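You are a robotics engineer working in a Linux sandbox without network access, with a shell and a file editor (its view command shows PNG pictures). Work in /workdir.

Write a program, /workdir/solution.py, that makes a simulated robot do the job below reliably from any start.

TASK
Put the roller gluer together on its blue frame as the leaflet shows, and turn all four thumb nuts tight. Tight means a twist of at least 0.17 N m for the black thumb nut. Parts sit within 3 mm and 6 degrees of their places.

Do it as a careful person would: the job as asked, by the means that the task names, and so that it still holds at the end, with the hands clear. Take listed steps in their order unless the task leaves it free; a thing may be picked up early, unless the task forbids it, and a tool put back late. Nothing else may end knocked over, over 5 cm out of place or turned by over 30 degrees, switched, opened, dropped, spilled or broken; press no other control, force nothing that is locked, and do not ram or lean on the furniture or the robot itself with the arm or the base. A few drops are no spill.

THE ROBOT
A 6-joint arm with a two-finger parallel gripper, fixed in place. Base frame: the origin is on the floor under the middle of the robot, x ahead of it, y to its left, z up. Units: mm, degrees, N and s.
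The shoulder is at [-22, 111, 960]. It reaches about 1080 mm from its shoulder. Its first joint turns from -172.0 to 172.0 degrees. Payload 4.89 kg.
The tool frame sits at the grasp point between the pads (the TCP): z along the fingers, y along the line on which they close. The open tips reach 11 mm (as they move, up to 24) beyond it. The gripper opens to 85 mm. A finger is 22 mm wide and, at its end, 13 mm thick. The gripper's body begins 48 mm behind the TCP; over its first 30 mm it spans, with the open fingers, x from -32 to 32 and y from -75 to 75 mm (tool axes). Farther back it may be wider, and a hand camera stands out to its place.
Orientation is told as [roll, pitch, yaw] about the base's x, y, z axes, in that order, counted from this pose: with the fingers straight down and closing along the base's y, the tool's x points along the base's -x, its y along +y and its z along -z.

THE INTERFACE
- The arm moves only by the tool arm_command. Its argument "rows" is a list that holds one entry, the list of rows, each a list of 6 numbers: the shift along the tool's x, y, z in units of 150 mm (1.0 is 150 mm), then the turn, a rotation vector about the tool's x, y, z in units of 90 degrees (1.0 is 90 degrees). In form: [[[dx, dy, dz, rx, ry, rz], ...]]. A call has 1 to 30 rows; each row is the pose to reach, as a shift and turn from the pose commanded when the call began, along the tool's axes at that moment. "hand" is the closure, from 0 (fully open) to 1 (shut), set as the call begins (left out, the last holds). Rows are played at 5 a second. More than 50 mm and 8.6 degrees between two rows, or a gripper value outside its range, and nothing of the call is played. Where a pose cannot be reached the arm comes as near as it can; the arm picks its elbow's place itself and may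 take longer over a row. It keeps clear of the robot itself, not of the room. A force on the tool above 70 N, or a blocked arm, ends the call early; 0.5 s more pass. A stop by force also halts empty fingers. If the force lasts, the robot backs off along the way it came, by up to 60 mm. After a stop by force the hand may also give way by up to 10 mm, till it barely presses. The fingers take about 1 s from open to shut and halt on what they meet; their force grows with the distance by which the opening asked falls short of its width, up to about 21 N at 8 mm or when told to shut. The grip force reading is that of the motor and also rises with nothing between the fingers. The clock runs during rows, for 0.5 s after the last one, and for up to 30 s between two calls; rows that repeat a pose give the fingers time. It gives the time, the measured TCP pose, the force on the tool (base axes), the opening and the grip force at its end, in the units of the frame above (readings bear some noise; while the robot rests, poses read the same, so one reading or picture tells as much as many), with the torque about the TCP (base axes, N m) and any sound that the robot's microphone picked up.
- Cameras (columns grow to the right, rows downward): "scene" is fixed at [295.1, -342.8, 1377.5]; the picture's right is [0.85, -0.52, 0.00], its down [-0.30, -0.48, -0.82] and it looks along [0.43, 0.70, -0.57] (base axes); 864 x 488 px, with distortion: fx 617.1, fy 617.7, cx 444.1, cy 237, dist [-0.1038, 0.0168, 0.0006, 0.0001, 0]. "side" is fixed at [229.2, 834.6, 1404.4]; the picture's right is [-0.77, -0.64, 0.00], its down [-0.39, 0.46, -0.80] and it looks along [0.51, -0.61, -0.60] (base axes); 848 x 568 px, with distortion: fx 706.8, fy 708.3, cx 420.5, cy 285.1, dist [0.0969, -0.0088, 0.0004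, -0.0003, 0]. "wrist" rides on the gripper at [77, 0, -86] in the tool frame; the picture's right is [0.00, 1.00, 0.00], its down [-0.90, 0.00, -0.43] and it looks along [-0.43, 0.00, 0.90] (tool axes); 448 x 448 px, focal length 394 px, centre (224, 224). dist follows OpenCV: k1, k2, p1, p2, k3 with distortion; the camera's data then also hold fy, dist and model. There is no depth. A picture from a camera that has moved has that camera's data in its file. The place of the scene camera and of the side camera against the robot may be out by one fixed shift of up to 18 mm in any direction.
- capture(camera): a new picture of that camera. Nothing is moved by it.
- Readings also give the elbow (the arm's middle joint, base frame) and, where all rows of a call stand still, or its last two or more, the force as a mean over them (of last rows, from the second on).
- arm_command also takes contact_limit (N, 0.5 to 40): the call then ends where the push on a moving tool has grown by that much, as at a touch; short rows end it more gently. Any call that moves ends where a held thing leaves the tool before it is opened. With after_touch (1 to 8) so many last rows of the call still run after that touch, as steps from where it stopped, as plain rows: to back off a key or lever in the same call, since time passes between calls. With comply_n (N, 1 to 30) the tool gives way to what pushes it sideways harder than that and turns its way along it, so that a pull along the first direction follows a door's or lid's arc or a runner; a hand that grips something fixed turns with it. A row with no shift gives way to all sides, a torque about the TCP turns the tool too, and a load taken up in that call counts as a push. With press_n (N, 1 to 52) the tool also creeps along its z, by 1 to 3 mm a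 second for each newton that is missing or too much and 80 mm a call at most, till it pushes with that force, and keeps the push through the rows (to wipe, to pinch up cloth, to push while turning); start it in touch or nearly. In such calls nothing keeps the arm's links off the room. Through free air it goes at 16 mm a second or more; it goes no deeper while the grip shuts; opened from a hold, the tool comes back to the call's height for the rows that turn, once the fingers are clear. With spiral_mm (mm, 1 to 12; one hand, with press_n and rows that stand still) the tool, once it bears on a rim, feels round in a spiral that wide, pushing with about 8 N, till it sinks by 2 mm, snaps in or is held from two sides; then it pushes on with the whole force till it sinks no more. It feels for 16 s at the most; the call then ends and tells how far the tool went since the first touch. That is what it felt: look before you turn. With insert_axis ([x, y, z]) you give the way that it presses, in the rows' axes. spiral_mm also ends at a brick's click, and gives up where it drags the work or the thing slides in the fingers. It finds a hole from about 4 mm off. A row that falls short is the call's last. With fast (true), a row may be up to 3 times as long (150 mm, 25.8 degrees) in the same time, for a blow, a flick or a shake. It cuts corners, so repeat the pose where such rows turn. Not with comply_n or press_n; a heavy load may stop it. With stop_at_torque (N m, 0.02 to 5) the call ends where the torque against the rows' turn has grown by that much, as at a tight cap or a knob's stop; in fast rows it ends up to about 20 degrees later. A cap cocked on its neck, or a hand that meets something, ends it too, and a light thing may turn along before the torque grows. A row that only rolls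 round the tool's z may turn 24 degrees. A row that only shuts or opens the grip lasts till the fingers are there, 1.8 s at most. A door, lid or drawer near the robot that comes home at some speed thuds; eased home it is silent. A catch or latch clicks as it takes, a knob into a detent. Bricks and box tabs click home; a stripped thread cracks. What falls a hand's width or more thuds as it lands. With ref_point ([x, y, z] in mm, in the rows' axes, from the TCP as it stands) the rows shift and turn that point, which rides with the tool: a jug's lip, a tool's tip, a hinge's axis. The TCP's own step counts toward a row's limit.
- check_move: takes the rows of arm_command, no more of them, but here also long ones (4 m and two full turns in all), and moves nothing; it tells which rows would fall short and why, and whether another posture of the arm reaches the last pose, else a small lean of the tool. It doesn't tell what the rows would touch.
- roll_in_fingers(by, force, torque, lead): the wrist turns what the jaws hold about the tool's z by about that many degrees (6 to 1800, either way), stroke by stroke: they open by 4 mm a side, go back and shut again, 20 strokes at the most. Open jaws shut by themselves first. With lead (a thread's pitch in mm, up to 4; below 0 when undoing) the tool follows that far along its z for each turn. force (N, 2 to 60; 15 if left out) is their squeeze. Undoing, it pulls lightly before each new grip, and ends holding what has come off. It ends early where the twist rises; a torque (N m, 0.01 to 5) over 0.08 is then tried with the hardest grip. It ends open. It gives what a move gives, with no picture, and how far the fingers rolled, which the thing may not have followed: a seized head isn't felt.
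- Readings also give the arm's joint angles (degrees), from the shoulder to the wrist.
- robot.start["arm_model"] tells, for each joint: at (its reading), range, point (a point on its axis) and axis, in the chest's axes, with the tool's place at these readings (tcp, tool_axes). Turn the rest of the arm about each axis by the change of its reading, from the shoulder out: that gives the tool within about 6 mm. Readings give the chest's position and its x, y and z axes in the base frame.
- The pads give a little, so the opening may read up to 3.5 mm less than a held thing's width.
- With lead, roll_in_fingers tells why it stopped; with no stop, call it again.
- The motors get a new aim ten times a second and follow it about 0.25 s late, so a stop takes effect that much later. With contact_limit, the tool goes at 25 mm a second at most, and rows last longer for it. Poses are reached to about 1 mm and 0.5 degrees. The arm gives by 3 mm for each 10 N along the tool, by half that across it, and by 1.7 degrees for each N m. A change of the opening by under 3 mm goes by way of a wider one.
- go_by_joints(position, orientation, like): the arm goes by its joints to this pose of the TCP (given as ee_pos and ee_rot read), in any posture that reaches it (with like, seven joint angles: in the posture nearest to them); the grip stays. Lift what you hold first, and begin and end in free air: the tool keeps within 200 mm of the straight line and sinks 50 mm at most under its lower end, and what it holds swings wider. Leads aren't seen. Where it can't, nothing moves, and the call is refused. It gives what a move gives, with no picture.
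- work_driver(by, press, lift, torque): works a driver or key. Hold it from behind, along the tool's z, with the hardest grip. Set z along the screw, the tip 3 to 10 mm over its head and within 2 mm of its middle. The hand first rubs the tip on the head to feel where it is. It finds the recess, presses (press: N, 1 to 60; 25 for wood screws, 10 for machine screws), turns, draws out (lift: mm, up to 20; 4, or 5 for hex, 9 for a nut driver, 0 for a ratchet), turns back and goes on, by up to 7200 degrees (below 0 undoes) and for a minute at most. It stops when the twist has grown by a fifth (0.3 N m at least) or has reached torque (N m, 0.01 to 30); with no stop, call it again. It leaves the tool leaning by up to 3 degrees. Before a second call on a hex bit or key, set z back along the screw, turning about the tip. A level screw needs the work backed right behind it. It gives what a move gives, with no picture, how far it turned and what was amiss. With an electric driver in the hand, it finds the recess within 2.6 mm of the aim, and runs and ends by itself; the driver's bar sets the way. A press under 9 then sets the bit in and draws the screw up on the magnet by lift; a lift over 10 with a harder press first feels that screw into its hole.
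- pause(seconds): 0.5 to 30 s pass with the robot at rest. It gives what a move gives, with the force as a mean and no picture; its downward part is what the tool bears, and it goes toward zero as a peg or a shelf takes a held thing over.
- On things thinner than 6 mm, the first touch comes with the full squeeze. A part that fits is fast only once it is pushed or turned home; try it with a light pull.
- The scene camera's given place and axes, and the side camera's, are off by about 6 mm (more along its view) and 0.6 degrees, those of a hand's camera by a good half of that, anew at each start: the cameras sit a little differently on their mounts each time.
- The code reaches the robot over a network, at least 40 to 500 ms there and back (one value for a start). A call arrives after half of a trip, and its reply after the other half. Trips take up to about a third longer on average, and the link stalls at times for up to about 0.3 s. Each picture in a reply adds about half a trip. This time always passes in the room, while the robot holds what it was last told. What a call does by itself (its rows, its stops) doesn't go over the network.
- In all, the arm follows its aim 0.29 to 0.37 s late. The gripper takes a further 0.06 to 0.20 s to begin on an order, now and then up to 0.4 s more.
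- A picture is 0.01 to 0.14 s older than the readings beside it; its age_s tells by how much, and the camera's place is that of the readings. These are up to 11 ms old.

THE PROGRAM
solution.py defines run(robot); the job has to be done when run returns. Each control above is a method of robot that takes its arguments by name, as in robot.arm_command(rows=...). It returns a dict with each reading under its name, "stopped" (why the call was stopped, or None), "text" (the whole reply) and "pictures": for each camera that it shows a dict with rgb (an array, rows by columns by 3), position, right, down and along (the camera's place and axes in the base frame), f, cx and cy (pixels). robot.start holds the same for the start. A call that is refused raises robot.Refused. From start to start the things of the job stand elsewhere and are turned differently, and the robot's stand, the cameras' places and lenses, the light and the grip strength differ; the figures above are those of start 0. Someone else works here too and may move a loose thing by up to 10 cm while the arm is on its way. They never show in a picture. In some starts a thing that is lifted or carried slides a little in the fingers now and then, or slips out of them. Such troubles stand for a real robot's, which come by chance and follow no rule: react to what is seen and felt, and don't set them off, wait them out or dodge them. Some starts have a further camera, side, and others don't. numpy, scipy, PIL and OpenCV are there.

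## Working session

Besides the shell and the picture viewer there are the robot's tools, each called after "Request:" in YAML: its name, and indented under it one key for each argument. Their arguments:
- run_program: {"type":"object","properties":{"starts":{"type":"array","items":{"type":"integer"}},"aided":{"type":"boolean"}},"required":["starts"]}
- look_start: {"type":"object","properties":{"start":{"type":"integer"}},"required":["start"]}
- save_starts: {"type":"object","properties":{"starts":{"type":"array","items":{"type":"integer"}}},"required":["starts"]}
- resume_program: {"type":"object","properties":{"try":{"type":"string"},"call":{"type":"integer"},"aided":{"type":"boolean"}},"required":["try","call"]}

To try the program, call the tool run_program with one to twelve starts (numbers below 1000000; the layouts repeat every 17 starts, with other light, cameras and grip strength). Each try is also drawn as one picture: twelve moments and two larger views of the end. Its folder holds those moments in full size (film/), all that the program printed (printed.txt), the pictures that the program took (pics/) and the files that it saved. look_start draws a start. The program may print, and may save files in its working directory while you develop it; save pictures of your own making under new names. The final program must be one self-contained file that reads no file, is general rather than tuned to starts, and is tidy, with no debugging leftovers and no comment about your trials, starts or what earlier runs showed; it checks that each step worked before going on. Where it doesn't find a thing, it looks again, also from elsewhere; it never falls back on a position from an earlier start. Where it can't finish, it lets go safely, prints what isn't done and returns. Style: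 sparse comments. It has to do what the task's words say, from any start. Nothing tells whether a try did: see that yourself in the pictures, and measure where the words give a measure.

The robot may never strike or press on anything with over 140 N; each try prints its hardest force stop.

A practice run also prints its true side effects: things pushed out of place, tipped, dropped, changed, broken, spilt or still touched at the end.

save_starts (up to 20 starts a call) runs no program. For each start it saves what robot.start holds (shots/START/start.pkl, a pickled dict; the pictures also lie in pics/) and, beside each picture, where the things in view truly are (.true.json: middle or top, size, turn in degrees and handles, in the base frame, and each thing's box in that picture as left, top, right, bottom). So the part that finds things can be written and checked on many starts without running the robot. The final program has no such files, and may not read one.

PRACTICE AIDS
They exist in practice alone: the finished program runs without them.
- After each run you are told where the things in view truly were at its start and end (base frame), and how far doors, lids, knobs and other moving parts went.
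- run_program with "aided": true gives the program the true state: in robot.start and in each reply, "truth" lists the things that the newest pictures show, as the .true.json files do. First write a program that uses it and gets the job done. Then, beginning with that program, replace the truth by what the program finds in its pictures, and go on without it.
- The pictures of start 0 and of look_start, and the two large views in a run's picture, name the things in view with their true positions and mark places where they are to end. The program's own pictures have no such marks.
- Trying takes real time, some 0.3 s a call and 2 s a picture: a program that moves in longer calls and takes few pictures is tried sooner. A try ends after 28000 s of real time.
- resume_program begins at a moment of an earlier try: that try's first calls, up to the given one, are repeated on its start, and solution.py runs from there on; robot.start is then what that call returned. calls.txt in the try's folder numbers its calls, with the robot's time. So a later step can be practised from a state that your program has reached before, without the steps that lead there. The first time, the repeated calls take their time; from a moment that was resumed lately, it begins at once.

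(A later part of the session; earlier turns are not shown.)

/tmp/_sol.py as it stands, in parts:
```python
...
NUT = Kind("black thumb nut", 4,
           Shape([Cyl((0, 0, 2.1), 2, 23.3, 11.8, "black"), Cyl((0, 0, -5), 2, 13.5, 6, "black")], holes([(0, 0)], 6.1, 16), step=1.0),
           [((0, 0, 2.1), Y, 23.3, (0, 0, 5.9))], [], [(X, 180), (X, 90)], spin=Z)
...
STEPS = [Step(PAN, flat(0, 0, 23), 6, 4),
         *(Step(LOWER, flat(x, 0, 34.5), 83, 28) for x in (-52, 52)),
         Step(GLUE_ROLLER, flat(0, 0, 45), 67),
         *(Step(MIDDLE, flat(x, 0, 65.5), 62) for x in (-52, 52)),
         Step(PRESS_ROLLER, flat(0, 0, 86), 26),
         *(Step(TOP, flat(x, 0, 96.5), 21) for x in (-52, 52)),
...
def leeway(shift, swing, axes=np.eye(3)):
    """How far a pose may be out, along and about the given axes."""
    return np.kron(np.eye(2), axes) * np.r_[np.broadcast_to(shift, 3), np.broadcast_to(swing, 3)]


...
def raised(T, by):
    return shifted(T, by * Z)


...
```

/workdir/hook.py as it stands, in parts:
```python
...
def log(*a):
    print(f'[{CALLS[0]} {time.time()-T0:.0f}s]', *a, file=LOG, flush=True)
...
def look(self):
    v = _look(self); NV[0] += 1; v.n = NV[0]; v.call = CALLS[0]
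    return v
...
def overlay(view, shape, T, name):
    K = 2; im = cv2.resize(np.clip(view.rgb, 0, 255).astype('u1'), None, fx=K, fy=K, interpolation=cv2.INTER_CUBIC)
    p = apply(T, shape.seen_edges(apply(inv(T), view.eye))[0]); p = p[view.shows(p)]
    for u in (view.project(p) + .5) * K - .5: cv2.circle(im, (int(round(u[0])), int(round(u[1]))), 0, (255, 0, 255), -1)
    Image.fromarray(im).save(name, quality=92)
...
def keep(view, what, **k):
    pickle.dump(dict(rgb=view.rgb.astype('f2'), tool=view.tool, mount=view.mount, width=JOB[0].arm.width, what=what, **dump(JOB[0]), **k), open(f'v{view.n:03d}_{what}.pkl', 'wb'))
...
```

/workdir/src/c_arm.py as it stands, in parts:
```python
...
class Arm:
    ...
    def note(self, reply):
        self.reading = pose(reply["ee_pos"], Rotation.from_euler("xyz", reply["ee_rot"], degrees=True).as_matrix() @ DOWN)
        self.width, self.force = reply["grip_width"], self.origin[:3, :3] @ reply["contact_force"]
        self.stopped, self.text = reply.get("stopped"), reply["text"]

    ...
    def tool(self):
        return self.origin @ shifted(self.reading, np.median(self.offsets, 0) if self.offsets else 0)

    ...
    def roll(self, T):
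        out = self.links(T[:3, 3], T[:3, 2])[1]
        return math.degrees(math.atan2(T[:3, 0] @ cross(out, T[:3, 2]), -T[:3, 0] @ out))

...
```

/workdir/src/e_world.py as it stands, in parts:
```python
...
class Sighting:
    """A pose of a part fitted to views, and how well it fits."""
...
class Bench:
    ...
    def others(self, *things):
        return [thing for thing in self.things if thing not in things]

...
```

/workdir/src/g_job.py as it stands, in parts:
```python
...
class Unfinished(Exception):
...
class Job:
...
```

```bash
cd /workdir && cat src/f_plan.py
```

```text
# ---------------------------------------------------------------- planning

Plan = collections.namedtuple("Plan", "cost G width opening")
Seat = collections.namedtuple("Seat", "cost place above")
REGRASP, RELEASE = 40, 4
UNDERSIDE = np.array([(x, y, -5 - math.sqrt(41 ** 2 - x * x - y * y))
                      for x in range(-40, 41, 8) for y in range(-40, 41, 8) if math.hypot(x, y) < 41])


def tilt(T):
    return np.degrees(np.arccos(np.clip(-T[..., 2, 2], -1, 1)))


def raised(T, by):
    return shifted(T, by * Z)


@functools.lru_cache(None)
def grasps(kind):
    """Costs, poses of the tool in the part's axes, and widths; a broad, square hold near the part's middle is cheapest."""
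    found = []
    spins = [np.eye(4)] if kind.spin is None else [pose(R=turn(kind.spin, a)) for a in range(-90, 90, 15)]
    skews, flip = {a: flat(0, 0, 0, a) for a in (-30, -15, 15, 30)}, flat(0, 0, 0, 180)
    for rank, (middle, closing, width, half) in enumerate(kind.grips):
        patch = np.stack(np.meshgrid(*(np.linspace(-h, h, 1 + int(2 * h)) for h in half)), -1).reshape(-1, 3)
        for degrees in range(0, 360, 360 if closing is kind.spin else 10 if kind.spin is X else 5):
            z = turn(closing, degrees) @ (-Z if closing is not Z else X)
            x = cross(closing, z)
            across, along = patch @ x, patch @ z
            for depth, aside in itertools.product((3, 5, 6.5, 8, 9.5, 11, 14, 18, 24), (0, -4, 4, -8, 8, -14, 14, -22, 22, -32, 32)):
                tip = along.min() + depth
                touch = (np.abs(across - aside) < 9.5) & (along < tip - 0.9)
                if not touch.any() or tip > along.max() + 14:
                    continue
                bite, breadth = tip - along[touch].min(), max(np.ptp(across[touch]), np.ptp(along[touch]))
                cost = 6 * rank + 0.4 * abs(aside) + 0.2 * max(11 - bite, 0) ** 2 + 0.1 * abs(depth - 12) + 0.4 * max(9 - breadth, 0) ** 2
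                G = pose(middle + aside * x + (tip - tip_reach(width)) * z, np.column_stack([x, closing, z]))
                options = [(cost, S @ G, width) for S in spins if breadth > 3]
                if kind.spin is None and width < 50 and degrees % 15 == 0 and -0.75 < z[2] < -0.45 and breadth > 9:
                    hub = patch[touch].mean(0) + middle
                    options += [(cost + 15 + abs(a), shifted(S @ shifted(G, -hub), hub), width + 0.6 * abs(a)) for a, S in skews.items()]
                found += options + [(c, T @ flip, w) for c, T, w in options]
    return [np.array(column) for column in zip(*found)]


@functools.lru_cache(None)
def equals(kind):
    """The turns that leave the part looking the same."""
    spins = [np.eye(3)] if kind.spin is None else [turn(kind.spin, a) for a in range(0, 360, 15)]
    return np.array([pose(R=S @ R) for R in kind.same for S in spins])


def stances(kind, G):
    """The ways to stand a part on the bench, and what each costs if it is held so; upright is cheapest."""
    turns = np.array([rest @ half @ S[:3, :3] for rest in kind.rests for S in equals(kind)
                      for half in (np.eye(3), turn(Z, 180))[:1 + (abs(rest[2, 2]) < 0.9)]])
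    wrong = np.array([min(angle(R[2], S[2, :3]) for S in equals(kind)) for R in turns])
    lean = np.degrees(np.arccos(np.clip(-G[..., :3, 2] @ turns[:, 2].T, -1, 1)))
    return turns, np.where(lean < 63, wrong + 0.3 * lean + 30 * np.abs(G[..., :3, 1] @ turns[:, 2].T), np.inf)


@functools.lru_cache(None)
def prospects(kind):
    """For each grasp, the tool's least lean over the part's place, and the cost of standing the part on the bench instead."""
    G = grasps(kind)[1]
    return tilt(equals(kind)[::1 if kind.spin is not Z else 24, None] @ G).min(0), stances(kind, G)[1].min(1)


def steepest(kind):
    return 8 if kind is NUT else 32


class Space:
    """Room for the arm among these things."""

    def __init__(self, arm, bench, things):
        self.arm, self.heights = arm, bench.heights(things)
        self.snug, self.easy = grown(self.heights, 2), grown(self.heights, 6)

    def overlap(self, grid, T, points):
        p = apply(T, points)
        return (lookup(grid, p) - p[:, 2]).max()

    def arm_overlap(self, T):
        p = self.arm.bones(T)[:, None] + UNDERSIDE
        return (lookup(self.easy, p) - p[..., 2]).max()

    def cost(self, T, width, opening):
        """What it costs to hold something this wide at T and to open that far there; inf where there is no room."""
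        hand = hand_shape(round(opening)).skin + (0, 0, tip_reach(width) - tip_reach(opening))
        if not self.arm.reaches(T) or self.overlap(self.snug, T, hand) > -1.2 or self.arm_overlap(T) > 0:
            return np.inf
        tight = 4 * (self.overlap(self.easy, T, hand) > -1.2) + max(self.arm_overlap(T) + 15, 0) + max(30 - self.arm.slack(T), 0) / 4
        return tight + (self.arm.roll(T) / 110) ** 2

    def seat(self, step, G, width):
        """How best to put in a part that is held so: the part's pose, and how far above that it has to be let go."""
        places = step.goal @ equals(step.kind)
        best, opening = None, min(width + RELEASE, 85)
        for lean, place in sorted(zip(tilt(places @ G), places), key=lambda item: item[0]):
            if lean > steepest(step.kind) or best and best.cost < 0.6 * lean:
                break
            T = place @ G
            above = max(self.overlap(self.snug, T, hand_shape(round(opening)).skin) + 2, 0) if step.slide else 0
            if above <= step.slide and self.arm.slack(raised(T, step.entry + HOVER)) > 3:
                cost = 0.6 * lean + 0.2 * above + self.cost(raised(T, above), width, opening)
                if cost < (best.cost if best else np.inf):
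                    best = Seat(cost, place, above)
        return best

    def pick(self, thing, step=None, site=None):
        """The best way to take hold of a thing, for this step at this site, or else just to move it."""
        kind = thing.kind
        costs, G, widths = grasps(kind)
        lean, stand = prospects(kind)
        tools = thing.T @ G
        costs = costs + 0.25 * tilt(tools) + 20 * np.abs(tools[:, 2, 1])
        for T in thing.shunned:
            costs = costs + 12 * (np.abs(tools - T)[:, :3] * (8, 8, 8, 0.3) < 1).all((1, 2))
        aside = stand + REGRASP * bool(step)
        direct = (lean < steepest(kind)) & bool(step)
        least = costs + np.where(direct, 0.6 * lean, aside)
        free = (tilt(tools) < 63) & np.isfinite(least)
        for x, y in itertools.product((-11, 11), (-1, 1)):
            tips = np.column_stack(np.broadcast_arrays(x, y * (widths / 2 + 7), tip_reach(widths), 1))
            p = np.einsum("nij,nj->ni", tools, tips)
            free &= lookup(self.snug, p) < p[:, 2] - 1
        best = None
        for i in sorted(np.flatnonzero(free), key=least.item):
            bound = best.cost - 1 if best else np.inf
            if least[i] >= bound:
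                break
            openings = np.minimum(widths[i] + np.array([13, 7]), 85)
            room, opening = min((self.cost(tools[i], widths[i], w) + 3 * k, w) for k, w in enumerate(openings))
            if least[i] + room < bound:
                seat = direct[i] and site.seat(step, G[i], widths[i])
                cost = costs[i] + room + (seat.cost if seat else aside[i])
                if cost < bound:
                    best = Plan(cost, G[i], widths[i], opening)
        return best

    def route(self, A, B, points):
        """The way from A to B as three stretches: straight up, across over what stands between, and straight down."""
        roomy = grown(self.easy, 6)
        across = [A] + self.arm.line(A, B, 12)
        z = [T[2, 3] + max(self.overlap(roomy, T, points) + 10, self.arm_overlap(T), 0) for T in across]
        z = ndimage.maximum_filter1d(z, 3, mode="nearest") if len(z) > 3 else np.full(len(z), max(z))
        z = np.minimum(np.maximum.accumulate(z), np.maximum.accumulate(z[::-1])[::-1])
        across = [raised(T, height - T[2, 3]) for T, height in zip(across, z)]
        stretches = self.arm.line(A, across[0], 10), across, self.arm.line(across[-1], B, 10)
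        return [[self.arm.within_reach(T) for T in stretch] for stretch in stretches]
```

```bash
cd /workdir && cat src/g_job.py; cat hook.py; cat exp1.py; cat build.py
```

```text
# ---------------------------------------------------------------- the job

SURVEY = ((200, -30), (200, 170), (0, 190), (-210, 190), (-210, -30))


class Unfinished(Exception):
    pass


class Upset(Exception):
    """A move ended early, or what was held is gone."""


def seated(step, T, within=2.2):
    shift, swing = min((gap(T, place) for place in step.goal @ equals(step.kind)), key=lambda g: g[1])
    if step.kind.spin is not None:
        swing = min(angle(T[:3, :3] @ step.kind.spin, S[:3, :3] @ step.kind.spin) for S in equals(step.kind))
    return shift < within and swing < 2 * within


class Job:
    def __init__(self, robot):
        self.robot, self.arm, self.bench = robot, Arm(robot), Bench()
        self.held, self.hold, self.grip_width, self.done = None, None, 0, []

    # -- moving and looking

    def space(self, *without):
        return Space(self.arm, self.bench, self.bench.others(self.held, *without))

    def site(self, *added):
        return Space(self.arm, self.bench, self.bench.others(*self.bench.loose()) + list(added))

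    def check(self, went_through=True):
        if not went_through or self.held and self.arm.width < self.grip_width - 2.5:
            raise Upset

    def travel(self, T, opening=None):
        arm = self.arm
        points = [hand_shape(round(width)).skin for width in {arm.width, opening or arm.width}]
        points += [apply(self.hold, self.held.shape.skin)] if self.held else []
        up, across, down = self.space().route(arm.tool, T, np.vstack(points))
        if gap(arm.tool, up[-1])[0] > 3:
            self.check(arm.through(up, 20))
        hand = {} if opening is None else {"hand": closure(opening)}
        down = across[-1:] + down if gap(across[-1], T)[0] > 3 else []
        self.check(arm.through(across + down + [T, T], 30 if self.held else 42, **hand))

    def look(self):
        view = self.arm.look()
        if not self.held:
            self.bench.chart(view)
        return view

    def viewpoint(self, target, distance, roll=0, lean=-18):
        """A pose from which the hand's camera looks at the target, leaning outward as far as the reach asks."""
        arm, target = self.arm, np.array(target, float)
        side = cross(unit((target - arm.shoulder) * (1, 1, 0)), Z)
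        for outward in range(0, 64, 4):
            T = arm.rolled(raised(pose(target), 200)[:3, 3], -Z, roll) @ pose(R=turn(Y, -lean))
            T = pose(target, turn(side, outward) @ T[:3, :3])
            camera = T @ arm.mount
            T = shifted(T, target - distance * camera[:3, 2] - camera[:3, 3])
            if arm.reaches(T, 12):
                break
        return arm.within_reach(T)

    def view_of(self, target, distance, roll=0, lean=-18):
        T = self.viewpoint(target, distance, roll, lean)
        space = self.space()
        self.travel(raised(T, max(space.overlap(space.easy, T, hand_shape(85).skin) + 15, space.arm_overlap(T) + 15, 0)))
        return self.look()

    # -- finding the frame and the parts

    def frame_guesses(self, view):
        found = []
        for _, p in sorted(blobs(view, "blue", 75, 30), key=lambda blob: -blob[0])[:4]:
            if 300 < norm((p - self.arm.shoulder)[:2]) < 1000:
                found += scan(FRAME, view, [flat(p[0], p[1], 0, yaw) @ flat(0, 25, 0) for yaw in range(0, 360, 15)], 24)[:1]
        return sorted(found, key=lambda guess: -guess[0])

    def find_frame(self):
        arm, pictures = self.arm, self.robot.start["pictures"]
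        guesses = [guess for camera in ("scene", "side") if camera in pictures
                   for guess in self.frame_guesses(View(pictures[camera], arm.origin))]
        places = [apply(T, (0, -30, 30)) for score, T in sorted(guesses, key=lambda guess: -guess[0])[:3] if score > 0.2]
        places += [arm.shoulder * (1, 1, 0) + turn(Z, bearing) @ (650, 0, 30) for bearing in (0, 25, -25, 50, -50, 75, -75)]
        for place in places:
            self.check(arm.move(self.viewpoint(place, 360, lean=-15), 40, rest=2))
            view = arm.look()
            for score, F in self.frame_guesses(view)[:1]:
                if score > 0.4 and (views := self.measure_frame(F, view)):
                    return views
        raise Unfinished("the blue frame was not found")

    def measure_frame(self, F, first):
        """Looks at the frame from all sides, corrects the camera's mount, and makes the frame's axes the working axes."""
        arm, views = self.arm, [first]
        for roll, lean, distance in ((0, 5, 250), (95, 10, 270), (160, -15, 300), (-95, 10, 270)):
            self.check(arm.move(self.viewpoint(apply(F, (0, -25, 55)), distance, roll, lean), 40, rest=2))
            views.append(arm.look())
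        F = search(FRAME, F, views, leeway((5, 5, 3), (0, 0, 4)))[0]
        F, support = calibrate(arm.mount, F, views, (8, 6, 4, 3, 2))
        if support < 0.55:
            arm.mount[:] = GIVEN_MOUNT
            return None
        for x, y in SURVEY:
            self.check(arm.move(self.viewpoint(apply(F, (x, y, 0)), 370), 40, rest=2))
            views.append(arm.look())
        F = calibrate(arm.mount, F, views, (4, 3, 2, 2, 1.5, 1.5))[0]
        arm.rebase(F)
        for view in views:
            view.tool = inv(F) @ view.tool
        return views

    def survey(self):
        bench, views = self.bench, self.find_frame()
        bench.find_cradle(views)
        bench.stock(views)
        for view in views:
            bench.chart(view)

    def review(self, view, *known):
        """Forgets the loose parts that are no longer where the view should show them."""
        for thing in self.bench.loose():
            if thing not in (self.held, *known):
                stencil = Stencil(view, thing.shape, thing.T, self.bench.others(thing))
                if stencil.share > 0.7 and stencil.score(thing.T[None])[0] < 0.3 and not self.bench.follow(thing, [view]):
                    self.bench.lose(thing)

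    def seek(self):
        """Looks for the parts that are missing: where they were last, and then all over the bench."""
        bench = self.bench
        places = [(*p[:2], 0) for p in bench.lost] + [(0, -40, 40)] + [(x, y, 0) for x, y in SURVEY]
        views = []
        for roll in (0, 90, -90):
            for place in places:
                if not bench.missing():
                    bench.lost = []
                    return
                views = views[-3:] + [self.view_of(place, 340, roll)]
                self.review(views[-1])
                bench.stock(views)
                bench.stock(views, tumbled=True)
        if bench.missing():
            raise Unfinished("not found: " + ", ".join(kind.name for kind in bench.missing()))

    # -- taking and laying down

    def take(self, thing, plan, *purpose):
        arm, bench = self.arm, self.bench
        for _ in range(4):
            above = arm.within_reach(raised(thing.T @ plan.G, 70))
            self.travel(above, plan.opening)
            count, view = len(bench.things), self.look()
            if not bench.follow(thing, [view]):
                bench.lose(thing)
            self.review(view, thing)
            if len(bench.things) < count:
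                return False
            T = thing.T @ plan.G
            if self.space().cost(T, plan.width, plan.opening) == np.inf:
                plan = self.space().pick(thing, *purpose)
                if not plan:
                    return False
            elif max(gap(above, arm.within_reach(raised(T, 70)))) < 3:
                break
        T = thing.T @ plan.G
        arrived = arm.through([arm.within_reach(raised(T, height)) for height in (55, 30)] + [T, T], 8, contact_limit=6)
        if arrived:
            arm.grip(0)
        if not arrived or not 0.7 * plan.width - 4 < arm.width < plan.width + 3:
            thing.shunned.append(T)
            if arrived:
                arm.grip(plan.opening)
            return False
        hold = inv(arm.tool) @ thing.T
        self.held, self.grip_width, thing.shunned = thing, arm.width, []
        self.hold = shifted(hold, (inv(plan.G) - hold)[1, 3] * Y)
        return True

    def release(self, opening):
        thing, self.held = self.held, None
        thing.T = levelled(thing.kind, self.arm.tool @ self.hold)
        self.arm.grip(opening)
        return thing

    def parking(self):
        """A pose on the bare bench for the held part, from which it can be taken again with ease."""
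        arm, bench, kind, G = self.arm, self.bench, self.held.kind, inv(self.hold)
        space = Space(arm, bench, bench.others(self.held) + [Thing(step.kind.shape, step.goal) for step in STEPS])
        free = bench.bare & (space.easy[::COARSE, ::COARSE] == 0)
        room = COARSE * ndimage.distance_transform_edt(free)
        far = np.maximum(np.linalg.norm((bench.cells - arm.shoulder)[..., :2], axis=2) - 850, 0)
        merit = np.minimum(room, kind.radius + 35) - 0.3 * far - 0.02 * np.linalg.norm(bench.cells - arm.tool[:3, 3], axis=2)
        turns, costs = stances(kind, G)
        R, opening, options = turns[costs.argmin()], min(self.grip_width + 12, 85), []
        for _ in range(30):
            i = np.unravel_index(merit.argmax(), merit.shape)
            for yaw in range(0, 360, 20):
                T = kind.resting(turn(Z, yaw) @ R, *bench.cells[i][:2])
                i0, i1 = np.clip((apply(T, kind.shape.skin)[:, :2] - MAP_CORNER) // COARSE, 0, np.array(room.shape) - 1).astype(int).T
                clear = room[i0, i1].min()
                if clear > 0:
                    options.append((space.cost(T @ G, self.grip_width, opening) - 0.3 * min(clear, 25) - 0.2 * merit[i], T))
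            merit[np.linalg.norm(bench.cells - bench.cells[i], axis=2) < 25] = -1e3
        best = None
        for cost, T in sorted((option for option in options if option[0] < np.inf), key=lambda option: option[0])[:6]:
            again = space.pick(Thing(kind.shape, levelled(kind, T), kind), next(step for step in STEPS if step.kind is kind), self.site())
            if again and (best is None or cost + again.cost < best[0]):
                best = cost + again.cost, T
        if best is None:
            raise Unfinished(f"no room to lay down the {kind.name}")
        return best[1]

    def lay_down(self):
        T = self.parking() @ inv(self.hold)
        self.travel(raised(T, 15))
        self.arm.move(raised(T, -8), 2, contact_limit=3)
        self.check()
        thing = self.release(self.grip_width + 12)
        thing.T = rested(thing.kind, thing.T)

    def set_aside(self, thing, seen=()):
        plan = self.space().pick(thing)
        if not plan:
            self.uncover(thing, seen)
        elif self.take(thing, plan):
            self.lay_down()

    def uncover(self, thing, seen=()):
        """Moves away one of the neighbours that keep the hand from a thing."""
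        near = [other for other in self.bench.loose() if other not in (thing, *seen) and apart(thing, other) < 60]
        near.sort(key=lambda other: (not self.space(other).pick(thing), apart(thing, other)))
        if not near:
            raise Unfinished(f"the {thing.kind.name} cannot be gripped")
        self.set_aside(near[0], (thing, *seen))

    def in_the_way(self, step, thing, plan):
        """A loose part that would hinder this step, or be hard to get at after it."""
        site = self.site()
        seat, after = site.seat(step, plan.G, plan.width), self.site(Thing(step.kind.shape, step.goal))
        points = apply(step.goal, step.kind.shape.skin)
        if seat:
            points = np.vstack([points, apply(raised(seat.place, seat.above) @ plan.G, hand_shape(round(plan.width + RELEASE)).skin)])
        for other in self.bench.loose():
            if other is not thing and norm((other.T - step.goal)[:2, 3]) < 190:
                if (lookup(grown(self.bench.heights([other], False), 4), points) - points[:, 2]).max() > -3:
                    return other
                later = after.pick(other)
                if (not later or later.cost > 15) and (now := site.pick(other)) and (not later or later.cost > now.cost + 10):
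                    return other
        return None

    def fetch(self, step):
        self.seek()
        if step.kind is not NUT and any(self.accept(step, thing) for thing in self.bench.loose(step.kind)):
            return None
        space, site = self.space(), self.site()
        plans = [(space.pick(thing, step, site), thing) for thing in self.bench.loose(step.kind) if not self.bench.pinned(thing)]
        plans = [(plan, thing) for plan, thing in plans if plan]
        if not plans:
            return self.uncover(self.bench.loose(step.kind)[0])
        plan, thing = min(plans, key=lambda option: option[0].cost)
        if other := self.in_the_way(step, thing, plan):
            return self.set_aside(other)
        self.take(thing, plan, step, site)

    # -- putting parts in

    def sight_held(self, view):
        """Measures how the part lies between the fingers."""
        kind, axes = self.held.kind, view.tool[:3, :3]
        T, others = view.tool @ self.hold, self.bench.others(self.held)
        seen = Sighting(kind, T, [view], leeway((2, 0.3, 2), (0.3, 2, 0.3), axes), others)
        if not seen.sound or seen.merit < 1.85:
            spread = leeway((5, 0.3, 5), (0.3, 10, 0.3), axes)
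            seen = max(seen, Sighting(kind, search(kind.shape, T, [view], spread, others, 4)[0], [view], spread, others), key=lambda s: s.merit)
        if not seen.sound:
            return False
        if abs((seen.T - T)[2, 3]) < 1 and gap(seen.T, T)[1] < 1.6:
            seen = Sighting(kind, shifted(T, (seen.T - T)[:3, 3] * (1, 1, 0)), [view], leeway((1, 1, 0), 0), others)
        self.hold = inv(view.tool) @ seen.T
        return True

    def insert(self, step):
        arm, shift, failures = self.arm, None, 0
        for _ in range(8):
            seat = self.space().seat(step, inv(self.hold), self.grip_width + 1)
            if not seat or failures > 2:
                break
            hover = raised(seat.place, step.entry + HOVER) @ inv(self.hold)
            if shift is not None and max(gap(hover, arm.tool)) < 5:
                if self.lower(step, shifted(seat.place, shift), seat.above):
                    return self.let_go(step, seat)
                failures += 1
            self.travel(hover)
            view = self.look()
            F = refine(FRAME, np.eye(4), [view], leeway((0.5, 0.5, 0), 0), self.bench.things[1:], (2, 1.5))[0]
            shift = np.clip(F[:3, 3], -1, 1) if self.sight_held(view) else None
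        self.lay_down()

    def lower(self, step, place, above):
        """Lowers the part from just over the frame until it is home, feeling for the way in if it catches."""
        arm, G = self.arm, inv(self.hold)
        depth = step.entry + 1.5 if step.kind is NUT else above + 2.2

        def descend(start):
            arm.move(raised(start, (raised(place, above or -2.5) @ G - start)[2, 3]), 5, contact_limit=5)
            self.check()
            return (arm.tool @ self.hold - place)[2, 3] < depth

        arm.align(raised(place, step.entry + 2.5) @ G)
        if descend(place @ G):
            return True
        arm.feel(5, 2.5)
        self.check()
        return (arm.tool @ self.hold - place)[2, 3] < step.entry - 1.5 and descend(arm.tool)

    def let_go(self, step, seat):
        if step.kind is NUT:
            raise Unfinished("nut")
        thing = self.release(self.grip_width + 1 + RELEASE)
        thing.T = seat.place
        self.inspect(step, thing)

    def inspect(self, step, thing):
        arm, others = self.arm, self.bench.others(thing)
        points, space = apply(thing.T, thing.shape.skin[::5]), self.space()
        options = [arm.within_reach(shifted(arm.tool, 65 * Z + arm.tool[:3, :2] @ (x, y))) for x in (0, -30) for y in (0, 50, -50)]
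        options = [raised(T, max(space.overlap(space.easy, T, hand_shape(60).skin) + 12, 0)) for T in options]
        options.sort(key=lambda T: gap(T, arm.tool)[0] / 400 - arm.would_show(T, points, others))
        for T in options[:2]:
            self.travel(T, max(arm.width, 60))
            if self.bench.follow(thing, [self.look()], free=True):
                return self.accept(step, thing)
        self.bench.lose(thing)

    def accept(self, step, thing):
        if seated(step, thing.T):
            thing.T, thing.fitted = step.goal, True
            self.done.append(step)
        return thing.fitted

    def recover(self):
        arm = self.arm
        arm.note(self.robot.pause(seconds=1))
        if self.held and arm.width < self.grip_width - 2.5:
            self.held.T = arm.tool @ self.hold
            self.bench.lose(self.held)
            self.held = None
        arm.move(arm.within_reach(raised(arm.tool, 25)), 8)

    def work(self):
        for step in STEPS[len(self.done):]:
            for _ in range(24):
                try:
                    self.insert(step) if self.held else self.fetch(step)
                except Upset:
                    self.recover()
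                if self.done[-1:] and self.done[-1] is step:
                    break
            else:
                raise Unfinished(f"the {step.kind.name} would not go in")


def run(robot):
    job = Job(robot)
    try:
        job.survey()
        job.work()
    except Unfinished as why:
        print("Not finished:", why)
# development hook: logging, overlays, state for resume
import pickle, os, time
from PIL import Image
np.set_printoptions(suppress=True, precision=2, linewidth=200)
RESUME = None
LOG = open('log.txt', 'w')
CALLS = [0]; T0 = time.time(); NV = [0]
def log(*a):
    print(f'[{CALLS[0]} {time.time()-T0:.0f}s]', *a, file=LOG, flush=True)
class Spy:
    def __init__(s, r): s._r = r; s.start = r.start; s.Refused = r.Refused
    def __getattr__(s, k):
        f = getattr(s._r, k)
        def g(**kw):
            CALLS[0] += 1
            r = f(**kw)
            if k not in ('capture', 'pause') and (r.get('stopped') and 'as was asked' not in r['stopped'] or k != 'arm_command' or 'spiral_mm' in kw or 'reach' in r['text'] or 'sound' in r['text'].lower() or 'heard' in r['text'].lower()):
                log('  ', k, {a: b for a, b in kw.items() if a != 'rows'}, '->', ' | '.join(l for l in r['text'].split('\n') if not l.startswith(('clock','ee_','joint','elbow','chest','contact_f','ft_','grip_w','grasp_f')))[:500])
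            return r
        return g
def brief(v):
    if isinstance(v, Thing): return f'<{v.kind.name} {v.T[:3,3].round(1)}>'
    if isinstance(v, Step): return f'<step {v.kind.name} {v.goal[:3,3]}>'
    if isinstance(v, Plan): return f'<plan c{v.cost:.0f} w{v.width:.0f}/{v.opening:.0f} G{v.G[:3,3].round(0)} t{tilt(v.G):.0f}>'
    if isinstance(v, Seat): return f'<seat c{v.cost:.0f} up{v.above:.1f}>'
    if isinstance(v, (bool, np.bool_, int, float, str)) or v is None: return str(v)
    return '.'
def trace(cls, name):
    f = getattr(cls, name)
    def g(self, *a, **k):
        log(name, *map(brief, a))
        try: r = f(self, *a, **k)
        except Exception as e:
            log('  !!', name, type(e).__name__, e); raise
        if r is not None: log('  =', name, brief(r))
        return r
    setattr(cls, name, g)
for n in 'take lay_down set_aside uncover insert lower inspect accept recover screw push_down'.split():
    if hasattr(Job, n): trace(Job, n)
trace(Bench, 'lose')
_look = Arm.look
def look(self):
    v = _look(self); NV[0] += 1; v.n = NV[0]; v.call = CALLS[0]
    return v
Arm.look = look
def overlay(view, shape, T, name):
    K = 2; im = cv2.resize(np.clip(view.rgb, 0, 255).astype('u1'), None, fx=K, fy=K, interpolation=cv2.INTER_CUBIC)
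    p = apply(T, shape.seen_edges(apply(inv(T), view.eye))[0]); p = p[view.shows(p)]
    for u in (view.project(p) + .5) * K - .5: cv2.circle(im, (int(round(u[0])), int(round(u[1]))), 0, (255, 0, 255), -1)
    Image.fromarray(im).save(name, quality=92)
LAST = []
_S = Sighting.__init__
def S(self, *a, **k):
    _S(self, *a, **k); LAST.append(self)
Sighting.__init__ = S
def q(): return ' '.join(f'({s.colour:.2f} {s.edges:.2f} {s.ground:.2f} sh{s.share:.1f})' for s in LAST)
def dump(job): return dict(things=[(t.kind and t.kind.name, t.T, t.fitted) for t in job.bench.things], held=job.held and job.bench.things.index(job.held), hold=job.hold)
JOB = [None]
def keep(view, what, **k):
    pickle.dump(dict(rgb=view.rgb.astype('f2'), tool=view.tool, mount=view.mount, width=JOB[0].arm.width, what=what, **dump(JOB[0]), **k), open(f'v{view.n:03d}_{what}.pkl', 'wb'))
_follow = Bench.follow
def follow(self, thing, views, *a, **k):
    LAST.clear(); T = thing.T
    if len(views) == 1: keep(views[0], 'follow', index=self.things.index(thing))
    r = _follow(self, thing, views, *a, **k)
    log('   follow', [v.n for v in views], thing.kind.name, r, q(), 'd', (thing.T - T)[:3, 3], rotvec(thing.T[:3, :3] @ T[:3, :3].T).round(1))
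    overlay(views[-1], thing.shape, thing.T, f'o{views[-1].n:03d}.jpg')
    return r
Bench.follow = follow
_held = Job.sight_held
def held(self, view):
    LAST.clear(); H = self.hold; keep(view, 'held'); r = _held(self, view)
    F, a, b = refine(FRAME, np.eye(4), [view], leeway((1, 1, .1), .05), self.bench.things[1:])
    log('   held', view.n, r, q(), 'd', (self.hold - H)[:3, 3], rotvec(self.hold[:3, :3] @ H[:3, :3].T).round(1), 'w', self.arm.width, 'frame', F[:3, 3], a, b)
    overlay(view, self.held.shape, view.tool @ self.hold, f'o{view.n:03d}.jpg')
    return r
Job.sight_held = held
_play = Arm.play
def play(self, poses, **k):
    r = _play(self, poses, **k); T = poses[-1]
    if 'contact_limit' in k: log('      play', r, 'to', T[:3, 3], 'err', (self.tool - T)[:3, 3], f'{gap(self.tool, T)[1]:.2f} f', self.force.round(1))
    return r
Arm.play = play
PROBE = False
_lower = Job.lower
def lower(self, step, place, above):
    r = _lower(self, step, place, above); arm = self.arm
    log('      at', (arm.tool @ self.hold - place)[:3, 3], 'shift', (place - step.goal)[:3, 3])
    if r and PROBE and step.kind is not NUT:
        A = arm.tool; B = raised(A, 2); out = []
        for d in ((1.5, 0, 0), (-1.5, 0, 0), (0, 1.5, 0), (0, -1.5, 0)):
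            arm.play([raised(B, 1.5), shifted(B, d), shifted(B, d)]); arm.note(self.robot.pause(seconds=.5))
            out.append(f'{(arm.tool @ self.hold - place)[:2, 3]} f{arm.force[:2].round(1)}')
        log('      probe', *out); arm.play([raised(B, 2), A, A], contact_limit=5)
    return r
Job.lower = lower
def save_state(job):
    a = job.arm
    pickle.dump(dict(dump(job), bare=job.bench.bare, covered=job.bench.covered, lost=job.bench.lost, done=len(job.done), grip_width=job.grip_width,
                     arm=(a.origin, a.mount, a.offsets, a.shoulder), nv=NV[0]), open(f'state{CALLS[0]:04d}.pkl', 'wb'))
def load_state(job, path):
    d = pickle.load(open(path, 'rb')); K = {k.name: k for k in KINDS}; b, a = job.bench, job.arm
    for n, T, fitted in d['things'][1:]:
        b.things.append(Thing(K[n].shape if n else CRADLE, T, K.get(n))); b.things[-1].fitted = fitted
    b.bare, b.covered, b.lost, job.done, job.grip_width, job.hold = d['bare'], d['covered'], d['lost'], STEPS[:d['done']], d['grip_width'], d['hold']
    job.held = b.things[d['held']] if d['held'] else None
    a.origin, a.mount, a.offsets, a.shoulder = d['arm']; NV[0] = d['nv']; CALLS[0] = int(path[-8:-4])
for n in ('fetch', 'insert'):
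    def wrap(f):
        def g(self, *a):
            save_state(self); return f(self, *a)
        return g
    setattr(Job, n, wrap(getattr(Job, n)))
_survey = Job.survey
def survey(self):
    JOB[0] = self
    if RESUME:
        load_state(self, RESUME); self.arm.note(self.robot.pause(seconds=.5)); self.arm.look(); return
    _survey(self); log('survey', len(self.bench.things), 'missing', [k.name for k in self.bench.missing()], 'mount', self.arm.mount[:3, 3], 'origin', inv(self.arm.origin)[:3, 3])
Job.survey = survey
_run = run
def run(robot):
    r = Spy(robot)
    if RESUME: r.start = dict(pickle.load(open('/workdir/shots/0/start.pkl', 'rb')), **robot.start)
    _run(r); log('END done', len(JOB[0].done)); print('done', len(JOB[0].done), 'calls', CALLS[0], f'{time.time()-T0:.0f}s')
PROBE=True
import glob,sys
def source(skip=()):
    return ''.join(open(f).read() for f in sorted(glob.glob('/workdir/src/*.py')) if not any(k in f for k in skip))
if __name__=='__main__':
    s=source()
    for f in sys.argv[1:]: s+='\n\n'+open(f).read()
    open('/workdir/solution.py','w').write(s); print(s.count('\n'),'lines')
```

View /workdir/runs/015_start1/film.png

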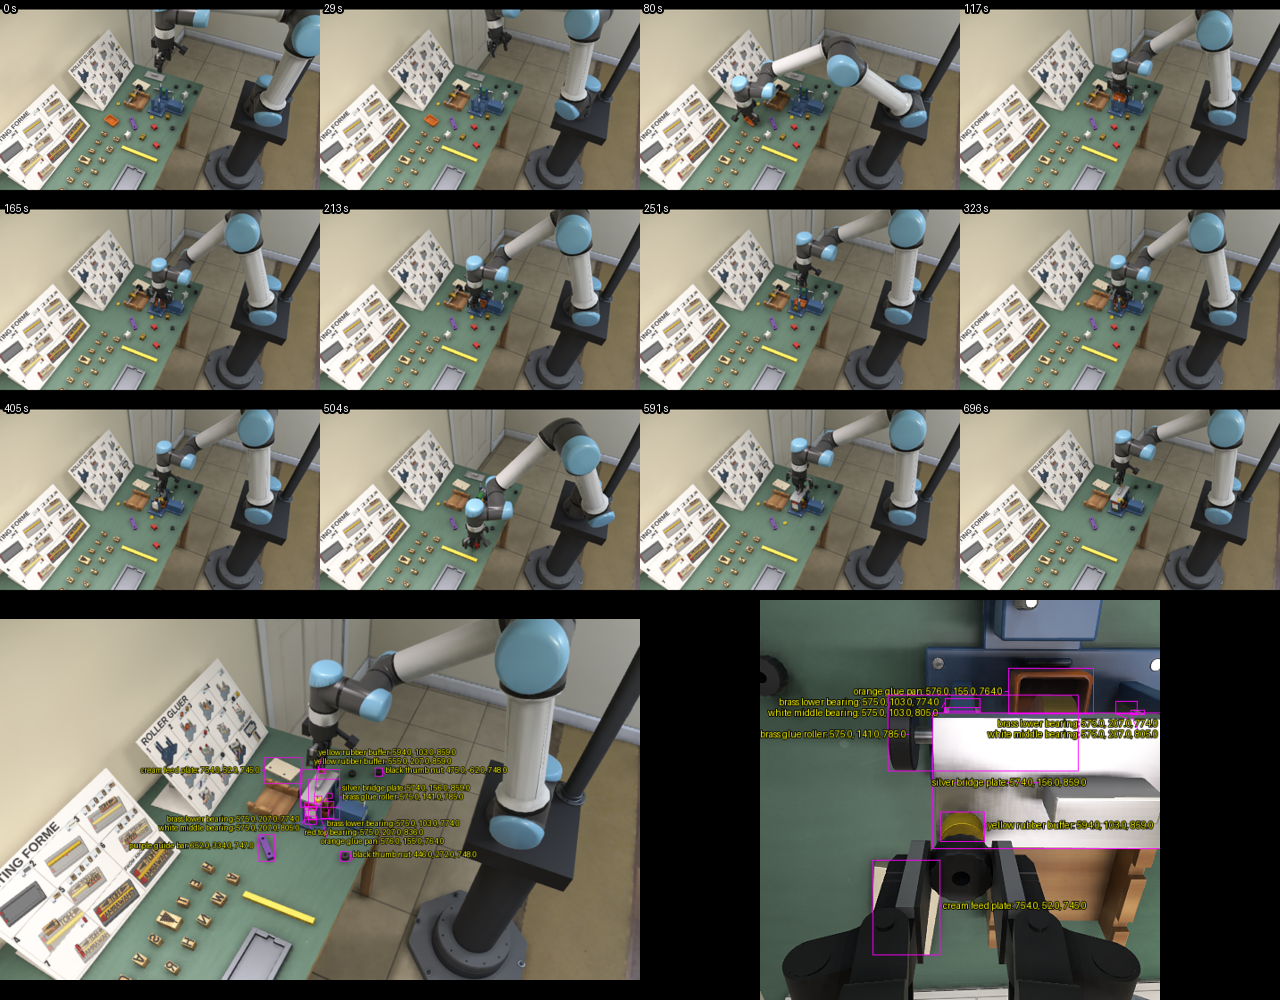

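```bash
cd /workdir && tail -22 runs/015_start1/log.txt | cut -c1-250; tail -12 runs/015_start1/calls.txt | cut -c1-200; cat dev.py tools.py ld.py
```

```text
[350 803s]       play True to [-51.82 -18.75 140.3 ] err [ 0.  -0.1  1.1] 0.48 f [-2.1  5.   2.9]
[351 805s] inspect <step yellow rubber buffer [-52.  -19.5 120. ]> <yellow rubber buffer [-52.  -19.5 120. ]>
[354 809s]    follow [52] yellow rubber buffer True (0.77 0.99 0.99 sh0.9) d [ 0.57 -0.66 -1.02] [ 0.7 -1.2  0. ]
[354 809s] accept <step yellow rubber buffer [-52.  -19.5 120. ]> <yellow rubber buffer [-51.4 -20.2 119. ]>
[354 809s]   = accept True
[354 809s]   = inspect True
[354 810s] take <black thumb nut [ 185.7 -154.9    8. ]> <plan c0 w23/36 G[ 0.  0. 21.] t0> <step black thumb nut [ 52.   19.5 133. ]> .
[356 814s]    follow [53] black thumb nut True (0.89 0.95 0.99 sh1.0) d [-0.8   0.53 -0.  ] [0. 0. 0.]
[357 818s]       play True to [ 184.87 -154.41   29.25] err [1.05 0.25 0.58] 0.23 f [-0.3 -0.1  0.1]
[358 819s]   = take True
[358 819s] insert <step black thumb nut [ 52.   19.5 133. ]>
[361 827s]    held 54 True (0.68 0.89 0.96 sh1.0) d [-1.73  0.24  2.56] [ 0.   2.7 -0. ] w 24.1 frame [-0.1   0.26  0.01] 202 253
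[361 827s] lower <step black thumb nut [ 52.   19.5 133. ]> . 0
[362 829s]       play True to [ 52.11  16.99 164.89] err [ 0.09  0.55 -0.1 ] 0.04 f [ 0.1 -0.7 -0. ]
[363 831s]       play True to [ 52.11  16.99 164.89] err [ 0.49 -0.05 -0.4 ] 0.08 f [-0.  -0.6 -0.4]
[364 834s]       play True to [ 52.11  16.99 164.89] err [-0.21 -0.55  0.6 ] 0.04 f [-0.6 -0.5 -0.2]
[365 835s]       play True to [ 52.11  16.99 164.89] err [-0.41  0.05  0.3 ] 0.18 f [-0.5 -0.6  0.2]
[366 837s]       play False to [ 52.11  16.99 154.89] err [-0.12  0.85  5.1 ] 0.04 f [ 0.4 -0.1  0.4]
[366 837s]   = lower True
[366 837s]       at [-0.11  0.84  2.6 ] shift [-0.08  0.21  0.  ]
[366 837s]   !! insert Unfinished nut
[366 837s] END done 12
355 678.2 s arm_command
356 678.3 s capture
357 682.4 s arm_command
358 684.2 s arm_command
359 685.4 s arm_command
360 688.6 s arm_command
361 688.6 s capture
362 690.6 s arm_command
363 691.9 s arm_command
364 693.3 s arm_command
365 694.6 s arm_command
366 696.0 s arm_command
# dev helpers: `from dev import *` gives the whole program plus drawing tools
import build, ld, pickle, time, json, glob
from tools import sheet
open('/tmp/_sol.py','w').write(build.source())
exec(compile(build.source(),'/tmp/_sol.py','exec'))
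np.set_printoptions(suppress=True,precision=2,linewidth=200)
def draw(view,things,K=2,col=(255,0,255),im=None,crop=None):
    if im is None: im=cv2.resize(np.clip(view.rgb,0,255).astype('u1'),None,fx=K,fy=K,interpolation=cv2.INTER_CUBIC)
    for th in things:
        p=apply(th.T,th.shape.seen_edges(apply(inv(th.T),view.eye))[0])
        p=p[apply(inv(view.T),p)[:,2]>5]
        for u in (view.project(p)+.5)*K-.5:
            if abs(u).max()<5000: cv2.circle(im,(int(round(u[0])),int(round(u[1]))),1 if K>2 else 0,col,-1)
    if crop is not None:
        c=((view.project(crop[0])+.5)*K).astype(int); h=int(crop[1]*K); im=np.pad(im,((h,h),(h,h),(0,0))); c=np.clip(c,0,im.shape[0]-2*h); im=im[c[1]:c[1]+2*h,c[0]:c[0]+2*h]
    return im
import pickle, numpy as np, cv2
from PIL import Image
def sheet(ims, cols, path, scale=1, labels=None):
    h=max(i.shape[0] for i in ims); w=max(i.shape[1] for i in ims)
    h,w=int(h*scale),int(w*scale)
    rows=(len(ims)+cols-1)//cols
    W=np.zeros((rows*h,cols*w,3),np.uint8)
    for k,i in enumerate(ims):
        i=cv2.resize(np.ascontiguousarray(i),(int(i.shape[1]*scale),int(i.shape[0]*scale)),interpolation=cv2.INTER_CUBIC if scale>1 else cv2.INTER_AREA)
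        if labels: cv2.putText(i,str(labels[k]),(3,14),0,.5,(255,255,0),1)
        W[k//cols*h:k//cols*h+i.shape[0],k%cols*w:k%cols*w+i.shape[1]]=i
    Image.fromarray(W).save(path)
import pickle, glob, json, numpy as np
def shots(s):
    return pickle.load(open(glob.glob(f'runs/01[12]_start{s}/shots.pkl')[0],'rb'))
def start(s):
    return pickle.load(open(f'shots/{s}/start.pkl','rb'))
def truth(s):
    out={}
    for c in ('scene','side','wrist'):
        try:
            for t in json.load(open(f'shots/{s}/pics/000_{c}.true.json'))['things']: out[(t['name'],tuple(t['centre']))]=t
        except FileNotFoundError: pass
    return list(out.values())
```

```bash
cd /workdir && cat > exp2.py <<'EOF'
RESUME='/workdir/runs/015_start1/state0358.pkl'
def work(self):
    arm=self.arm; R=self.robot; step=STEPS[12]
    def st(tag,r=None):
        if r is not None: arm.note(r)
        log(tag,'nut',(arm.tool@self.hold-step.goal)[:3,3],'tcp',arm.tool[:3,3],'roll',round(arm.roll(arm.tool)),'f',arm.force.round(1),'w',arm.width, 'tq', r and r['ft_torque'])
    st('start',R.pause(seconds=.5))
    st('press',R.arm_command(rows=[[[0.]*6]*3],press_n=4))
    st('p',R.pause(seconds=.5))
    v=arm.look(); keep(v,'nut')
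    for k in range(6):
        r=R.roll_in_fingers(by=360,force=15,torque=0.25,lead=1.0); st('roll',r)
        v=arm.look(); keep(v,'nut')
        s=Sighting(NUT,raised(step.goal,2),[v],leeway((.3,.3,4),.3),self.bench.others(self.held))
        log('   seen',(s.T-step.goal)[:3,3],s.edges,s.colour); overlay(v,NUT.shape,s.T,f'o{v.n:03d}.jpg')
        if k==0: log(r['text'])
Job.work=work
EOF
python build.py hook.py exp2.py
```

```text
1646 lines
```

Request:
resume_program:
  try: "015_start1"
  call: 366

```text
start 1: the program ran to its end; ended at 718 s after 18 calls; force stops 0; side effects: none; picture: runs/016_start1/film.png
truly, at the start (base frame, mm): brass lower bearing middle [562.0, 389.0, 750.0], turned 176.0 degrees; brass lower bearing middle [499.0, 216.0, 750.0], turned -163.0 degrees; white middle bearing middle [468.0, 33.0, 760.0], turned -24.0 degrees; white middle bearing middle [634.0, 419.0, 760.0], turned 172.0 degrees; red top bearing middle [537.0, 309.0, 750.0], turned 66.0 degrees; red top bearing middle [478.0, 404.0, 750.0], turned -114.0 degrees; orange glue pan middle [767.0, 371.0, 752.0], turned 78.0 degrees; brass glue roller middle [738.0, 171.0, 776.0], turned -90.0 degrees; green press roller middle [603.0, 46.0, 756.0], turned -170.0 degrees; silver bridge plate middle [713.0, -55.0, 753.0], turned 2.0 degrees; yellow rubber buffer middle [800.0, 248.0, 745.0], turned 141.0 degrees; yellow rubber buffer middle [579.0, 253.0, 745.0], turned 57.0 degrees; cream feed plate middle [754.0, 52.0, 745.0], turned 82.0 degrees; purple guide bar middle [652.0, 334.0, 747.0], turned -132.0 degrees; black thumb nut middle [446.0, 272.0, 748.0], turned 149.0 degrees; black thumb nut middle [475.0, -62.0, 748.0], turned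 -58.0 degrees
truly, at the end (base frame, mm): brass lower bearing middle [569.0, 389.0, 750.0], turned 175.0 degrees; brass lower bearing middle [499.0, 216.0, 750.0], turned -163.0 degrees; white middle bearing middle [453.0, 41.0, 760.0], turned -24.0 degrees; white middle bearing middle [634.0, 419.0, 760.0], turned 172.0 degrees; red top bearing middle [537.0, 309.0, 750.0], turned 66.0 degrees; red top bearing middle [478.0, 404.0, 750.0], turned -114.0 degrees; orange glue pan middle [573.0, 156.0, 767.0], turned 89.0 degrees; brass glue roller middle [738.0, 171.0, 776.0], turned -90.0 degrees; green press roller middle [603.0, 46.0, 756.0], turned -170.0 degrees; silver bridge plate middle [564.0, 142.0, 814.0], turned 89.0 degrees; yellow rubber buffer middle [800.0, 248.0, 745.0], turned 141.0 degrees; yellow rubber buffer middle [579.0, 253.0, 745.0], turned 57.0 degrees; cream feed plate middle [754.0, 52.0, 745.0], turned 82.0 degrees; purple guide bar middle [652.0, 334.0, 747.0], turned -132.0 degrees; black thumb nut middle [446.0, 272.0, 748.0], turned 149.0 degrees; black thumb nut middle [475.0, -62.0, 748.0], turned -58.0 degrees
done 12 calls 376 473s
```

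```bash
cd /workdir
cat > exp2.py <<'EOF'
STEPS[:]=STEPS[14:]
_lg=Job.let_go
def let_go(self,step,seat):
    if step.kind is not NUT: return _lg(self,step,seat)
    arm=self.arm; R=self.robot
    def st(tag,r=None):
        if r is not None: arm.note(r)
        log(tag,'nut',(arm.tool@self.hold-step.goal)[:3,3],'tcp',arm.tool[:3,3],'roll',round(arm.roll(arm.tool)),'f',arm.force.round(1),'w',arm.width, 'tq', r and r['ft_torque'])
    st('start',R.pause(seconds=.5))
    st('press',R.arm_command(rows=[[[0.]*6]*3],press_n=4))
    st('p',R.pause(seconds=.5))
    v=arm.look(); keep(v,'nut')
    for k in range(7):
        r=R.roll_in_fingers(by=360,force=15,torque=0.25,lead=1.0); st('roll',r)
        v=arm.look(); keep(v,'nut')
        s=Sighting(NUT,raised(step.goal,2),[v],leeway((.3,.3,4),.3),self.bench.others(self.held))
        log('   seen',(s.T-step.goal)[:3,3],s.edges,s.colour); overlay(v,NUT.shape,s.T,f'o{v.n:03d}.jpg')
        if k==0: log(r['text'])
    raise Unfinished('x')
Job.let_go=let_go
EOF
python build.py hook.py exp2.py
```

```text
1649 lines
```

Request:
run_program:
  starts: [1]
  aided: true

```text
start 1: the program ran to its end; ended at 358 s after 90 calls; force stops 0; side effects: none; picture: runs/017_start1/film.png
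truly, at the start (base frame, mm): brass lower bearing middle [562.0, 389.0, 750.0], turned 176.0 degrees; brass lower bearing middle [499.0, 216.0, 750.0], turned -163.0 degrees; white middle bearing middle [468.0, 33.0, 760.0], turned -24.0 degrees; white middle bearing middle [634.0, 419.0, 760.0], turned 172.0 degrees; red top bearing middle [537.0, 309.0, 750.0], turned 66.0 degrees; red top bearing middle [478.0, 404.0, 750.0], turned -114.0 degrees; orange glue pan middle [767.0, 371.0, 752.0], turned 78.0 degrees; brass glue roller middle [738.0, 171.0, 776.0], turned -90.0 degrees; green press roller middle [603.0, 46.0, 756.0], turned -170.0 degrees; silver bridge plate middle [713.0, -55.0, 753.0], turned 2.0 degrees; yellow rubber buffer middle [800.0, 248.0, 745.0], turned 141.0 degrees; yellow rubber buffer middle [579.0, 253.0, 745.0], turned 57.0 degrees; cream feed plate middle [754.0, 52.0, 745.0], turned 82.0 degrees; purple guide bar middle [652.0, 334.0, 747.0], turned -132.0 degrees; black thumb nut middle [446.0, 272.0, 748.0], turned 149.0 degrees; black thumb nut middle [475.0, -62.0, 748.0], turned -58.0 degrees
truly, at the end (base frame, mm): brass lower bearing middle [562.0, 389.0, 750.0], turned 176.0 degrees; brass lower bearing middle [499.0, 216.0, 750.0], turned -163.0 degrees; white middle bearing middle [468.0, 33.0, 760.0], turned -24.0 degrees; white middle bearing middle [634.0, 419.0, 760.0], turned 172.0 degrees; red top bearing middle [537.0, 309.0, 750.0], turned 66.0 degrees; red top bearing middle [478.0, 404.0, 750.0], turned -114.0 degrees; orange glue pan middle [767.0, 371.0, 752.0], turned 78.0 degrees; brass glue roller middle [738.0, 171.0, 776.0], turned -90.0 degrees; green press roller middle [603.0, 46.0, 756.0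], turned -170.0 degrees; silver bridge plate middle [713.0, -55.0, 753.0], turned 2.0 degrees; yellow rubber buffer middle [800.0, 248.0, 745.0], turned 141.0 degrees; yellow rubber buffer middle [579.0, 253.0, 745.0], turned 57.0 degrees; cream feed plate middle [488.0, 145.0, 804.0], turned -90.0 degrees; purple guide bar middle [480.0, 129.0, 816.0], turned -90.0 degrees; black thumb nut middle [446.0, 272.0, 748.0], turned 149.0 degrees; black thumb nut middle [475.0, -62.0, 748.0], turned -58.0 degrees
Not finished: x
done 2 calls 90 382s
```

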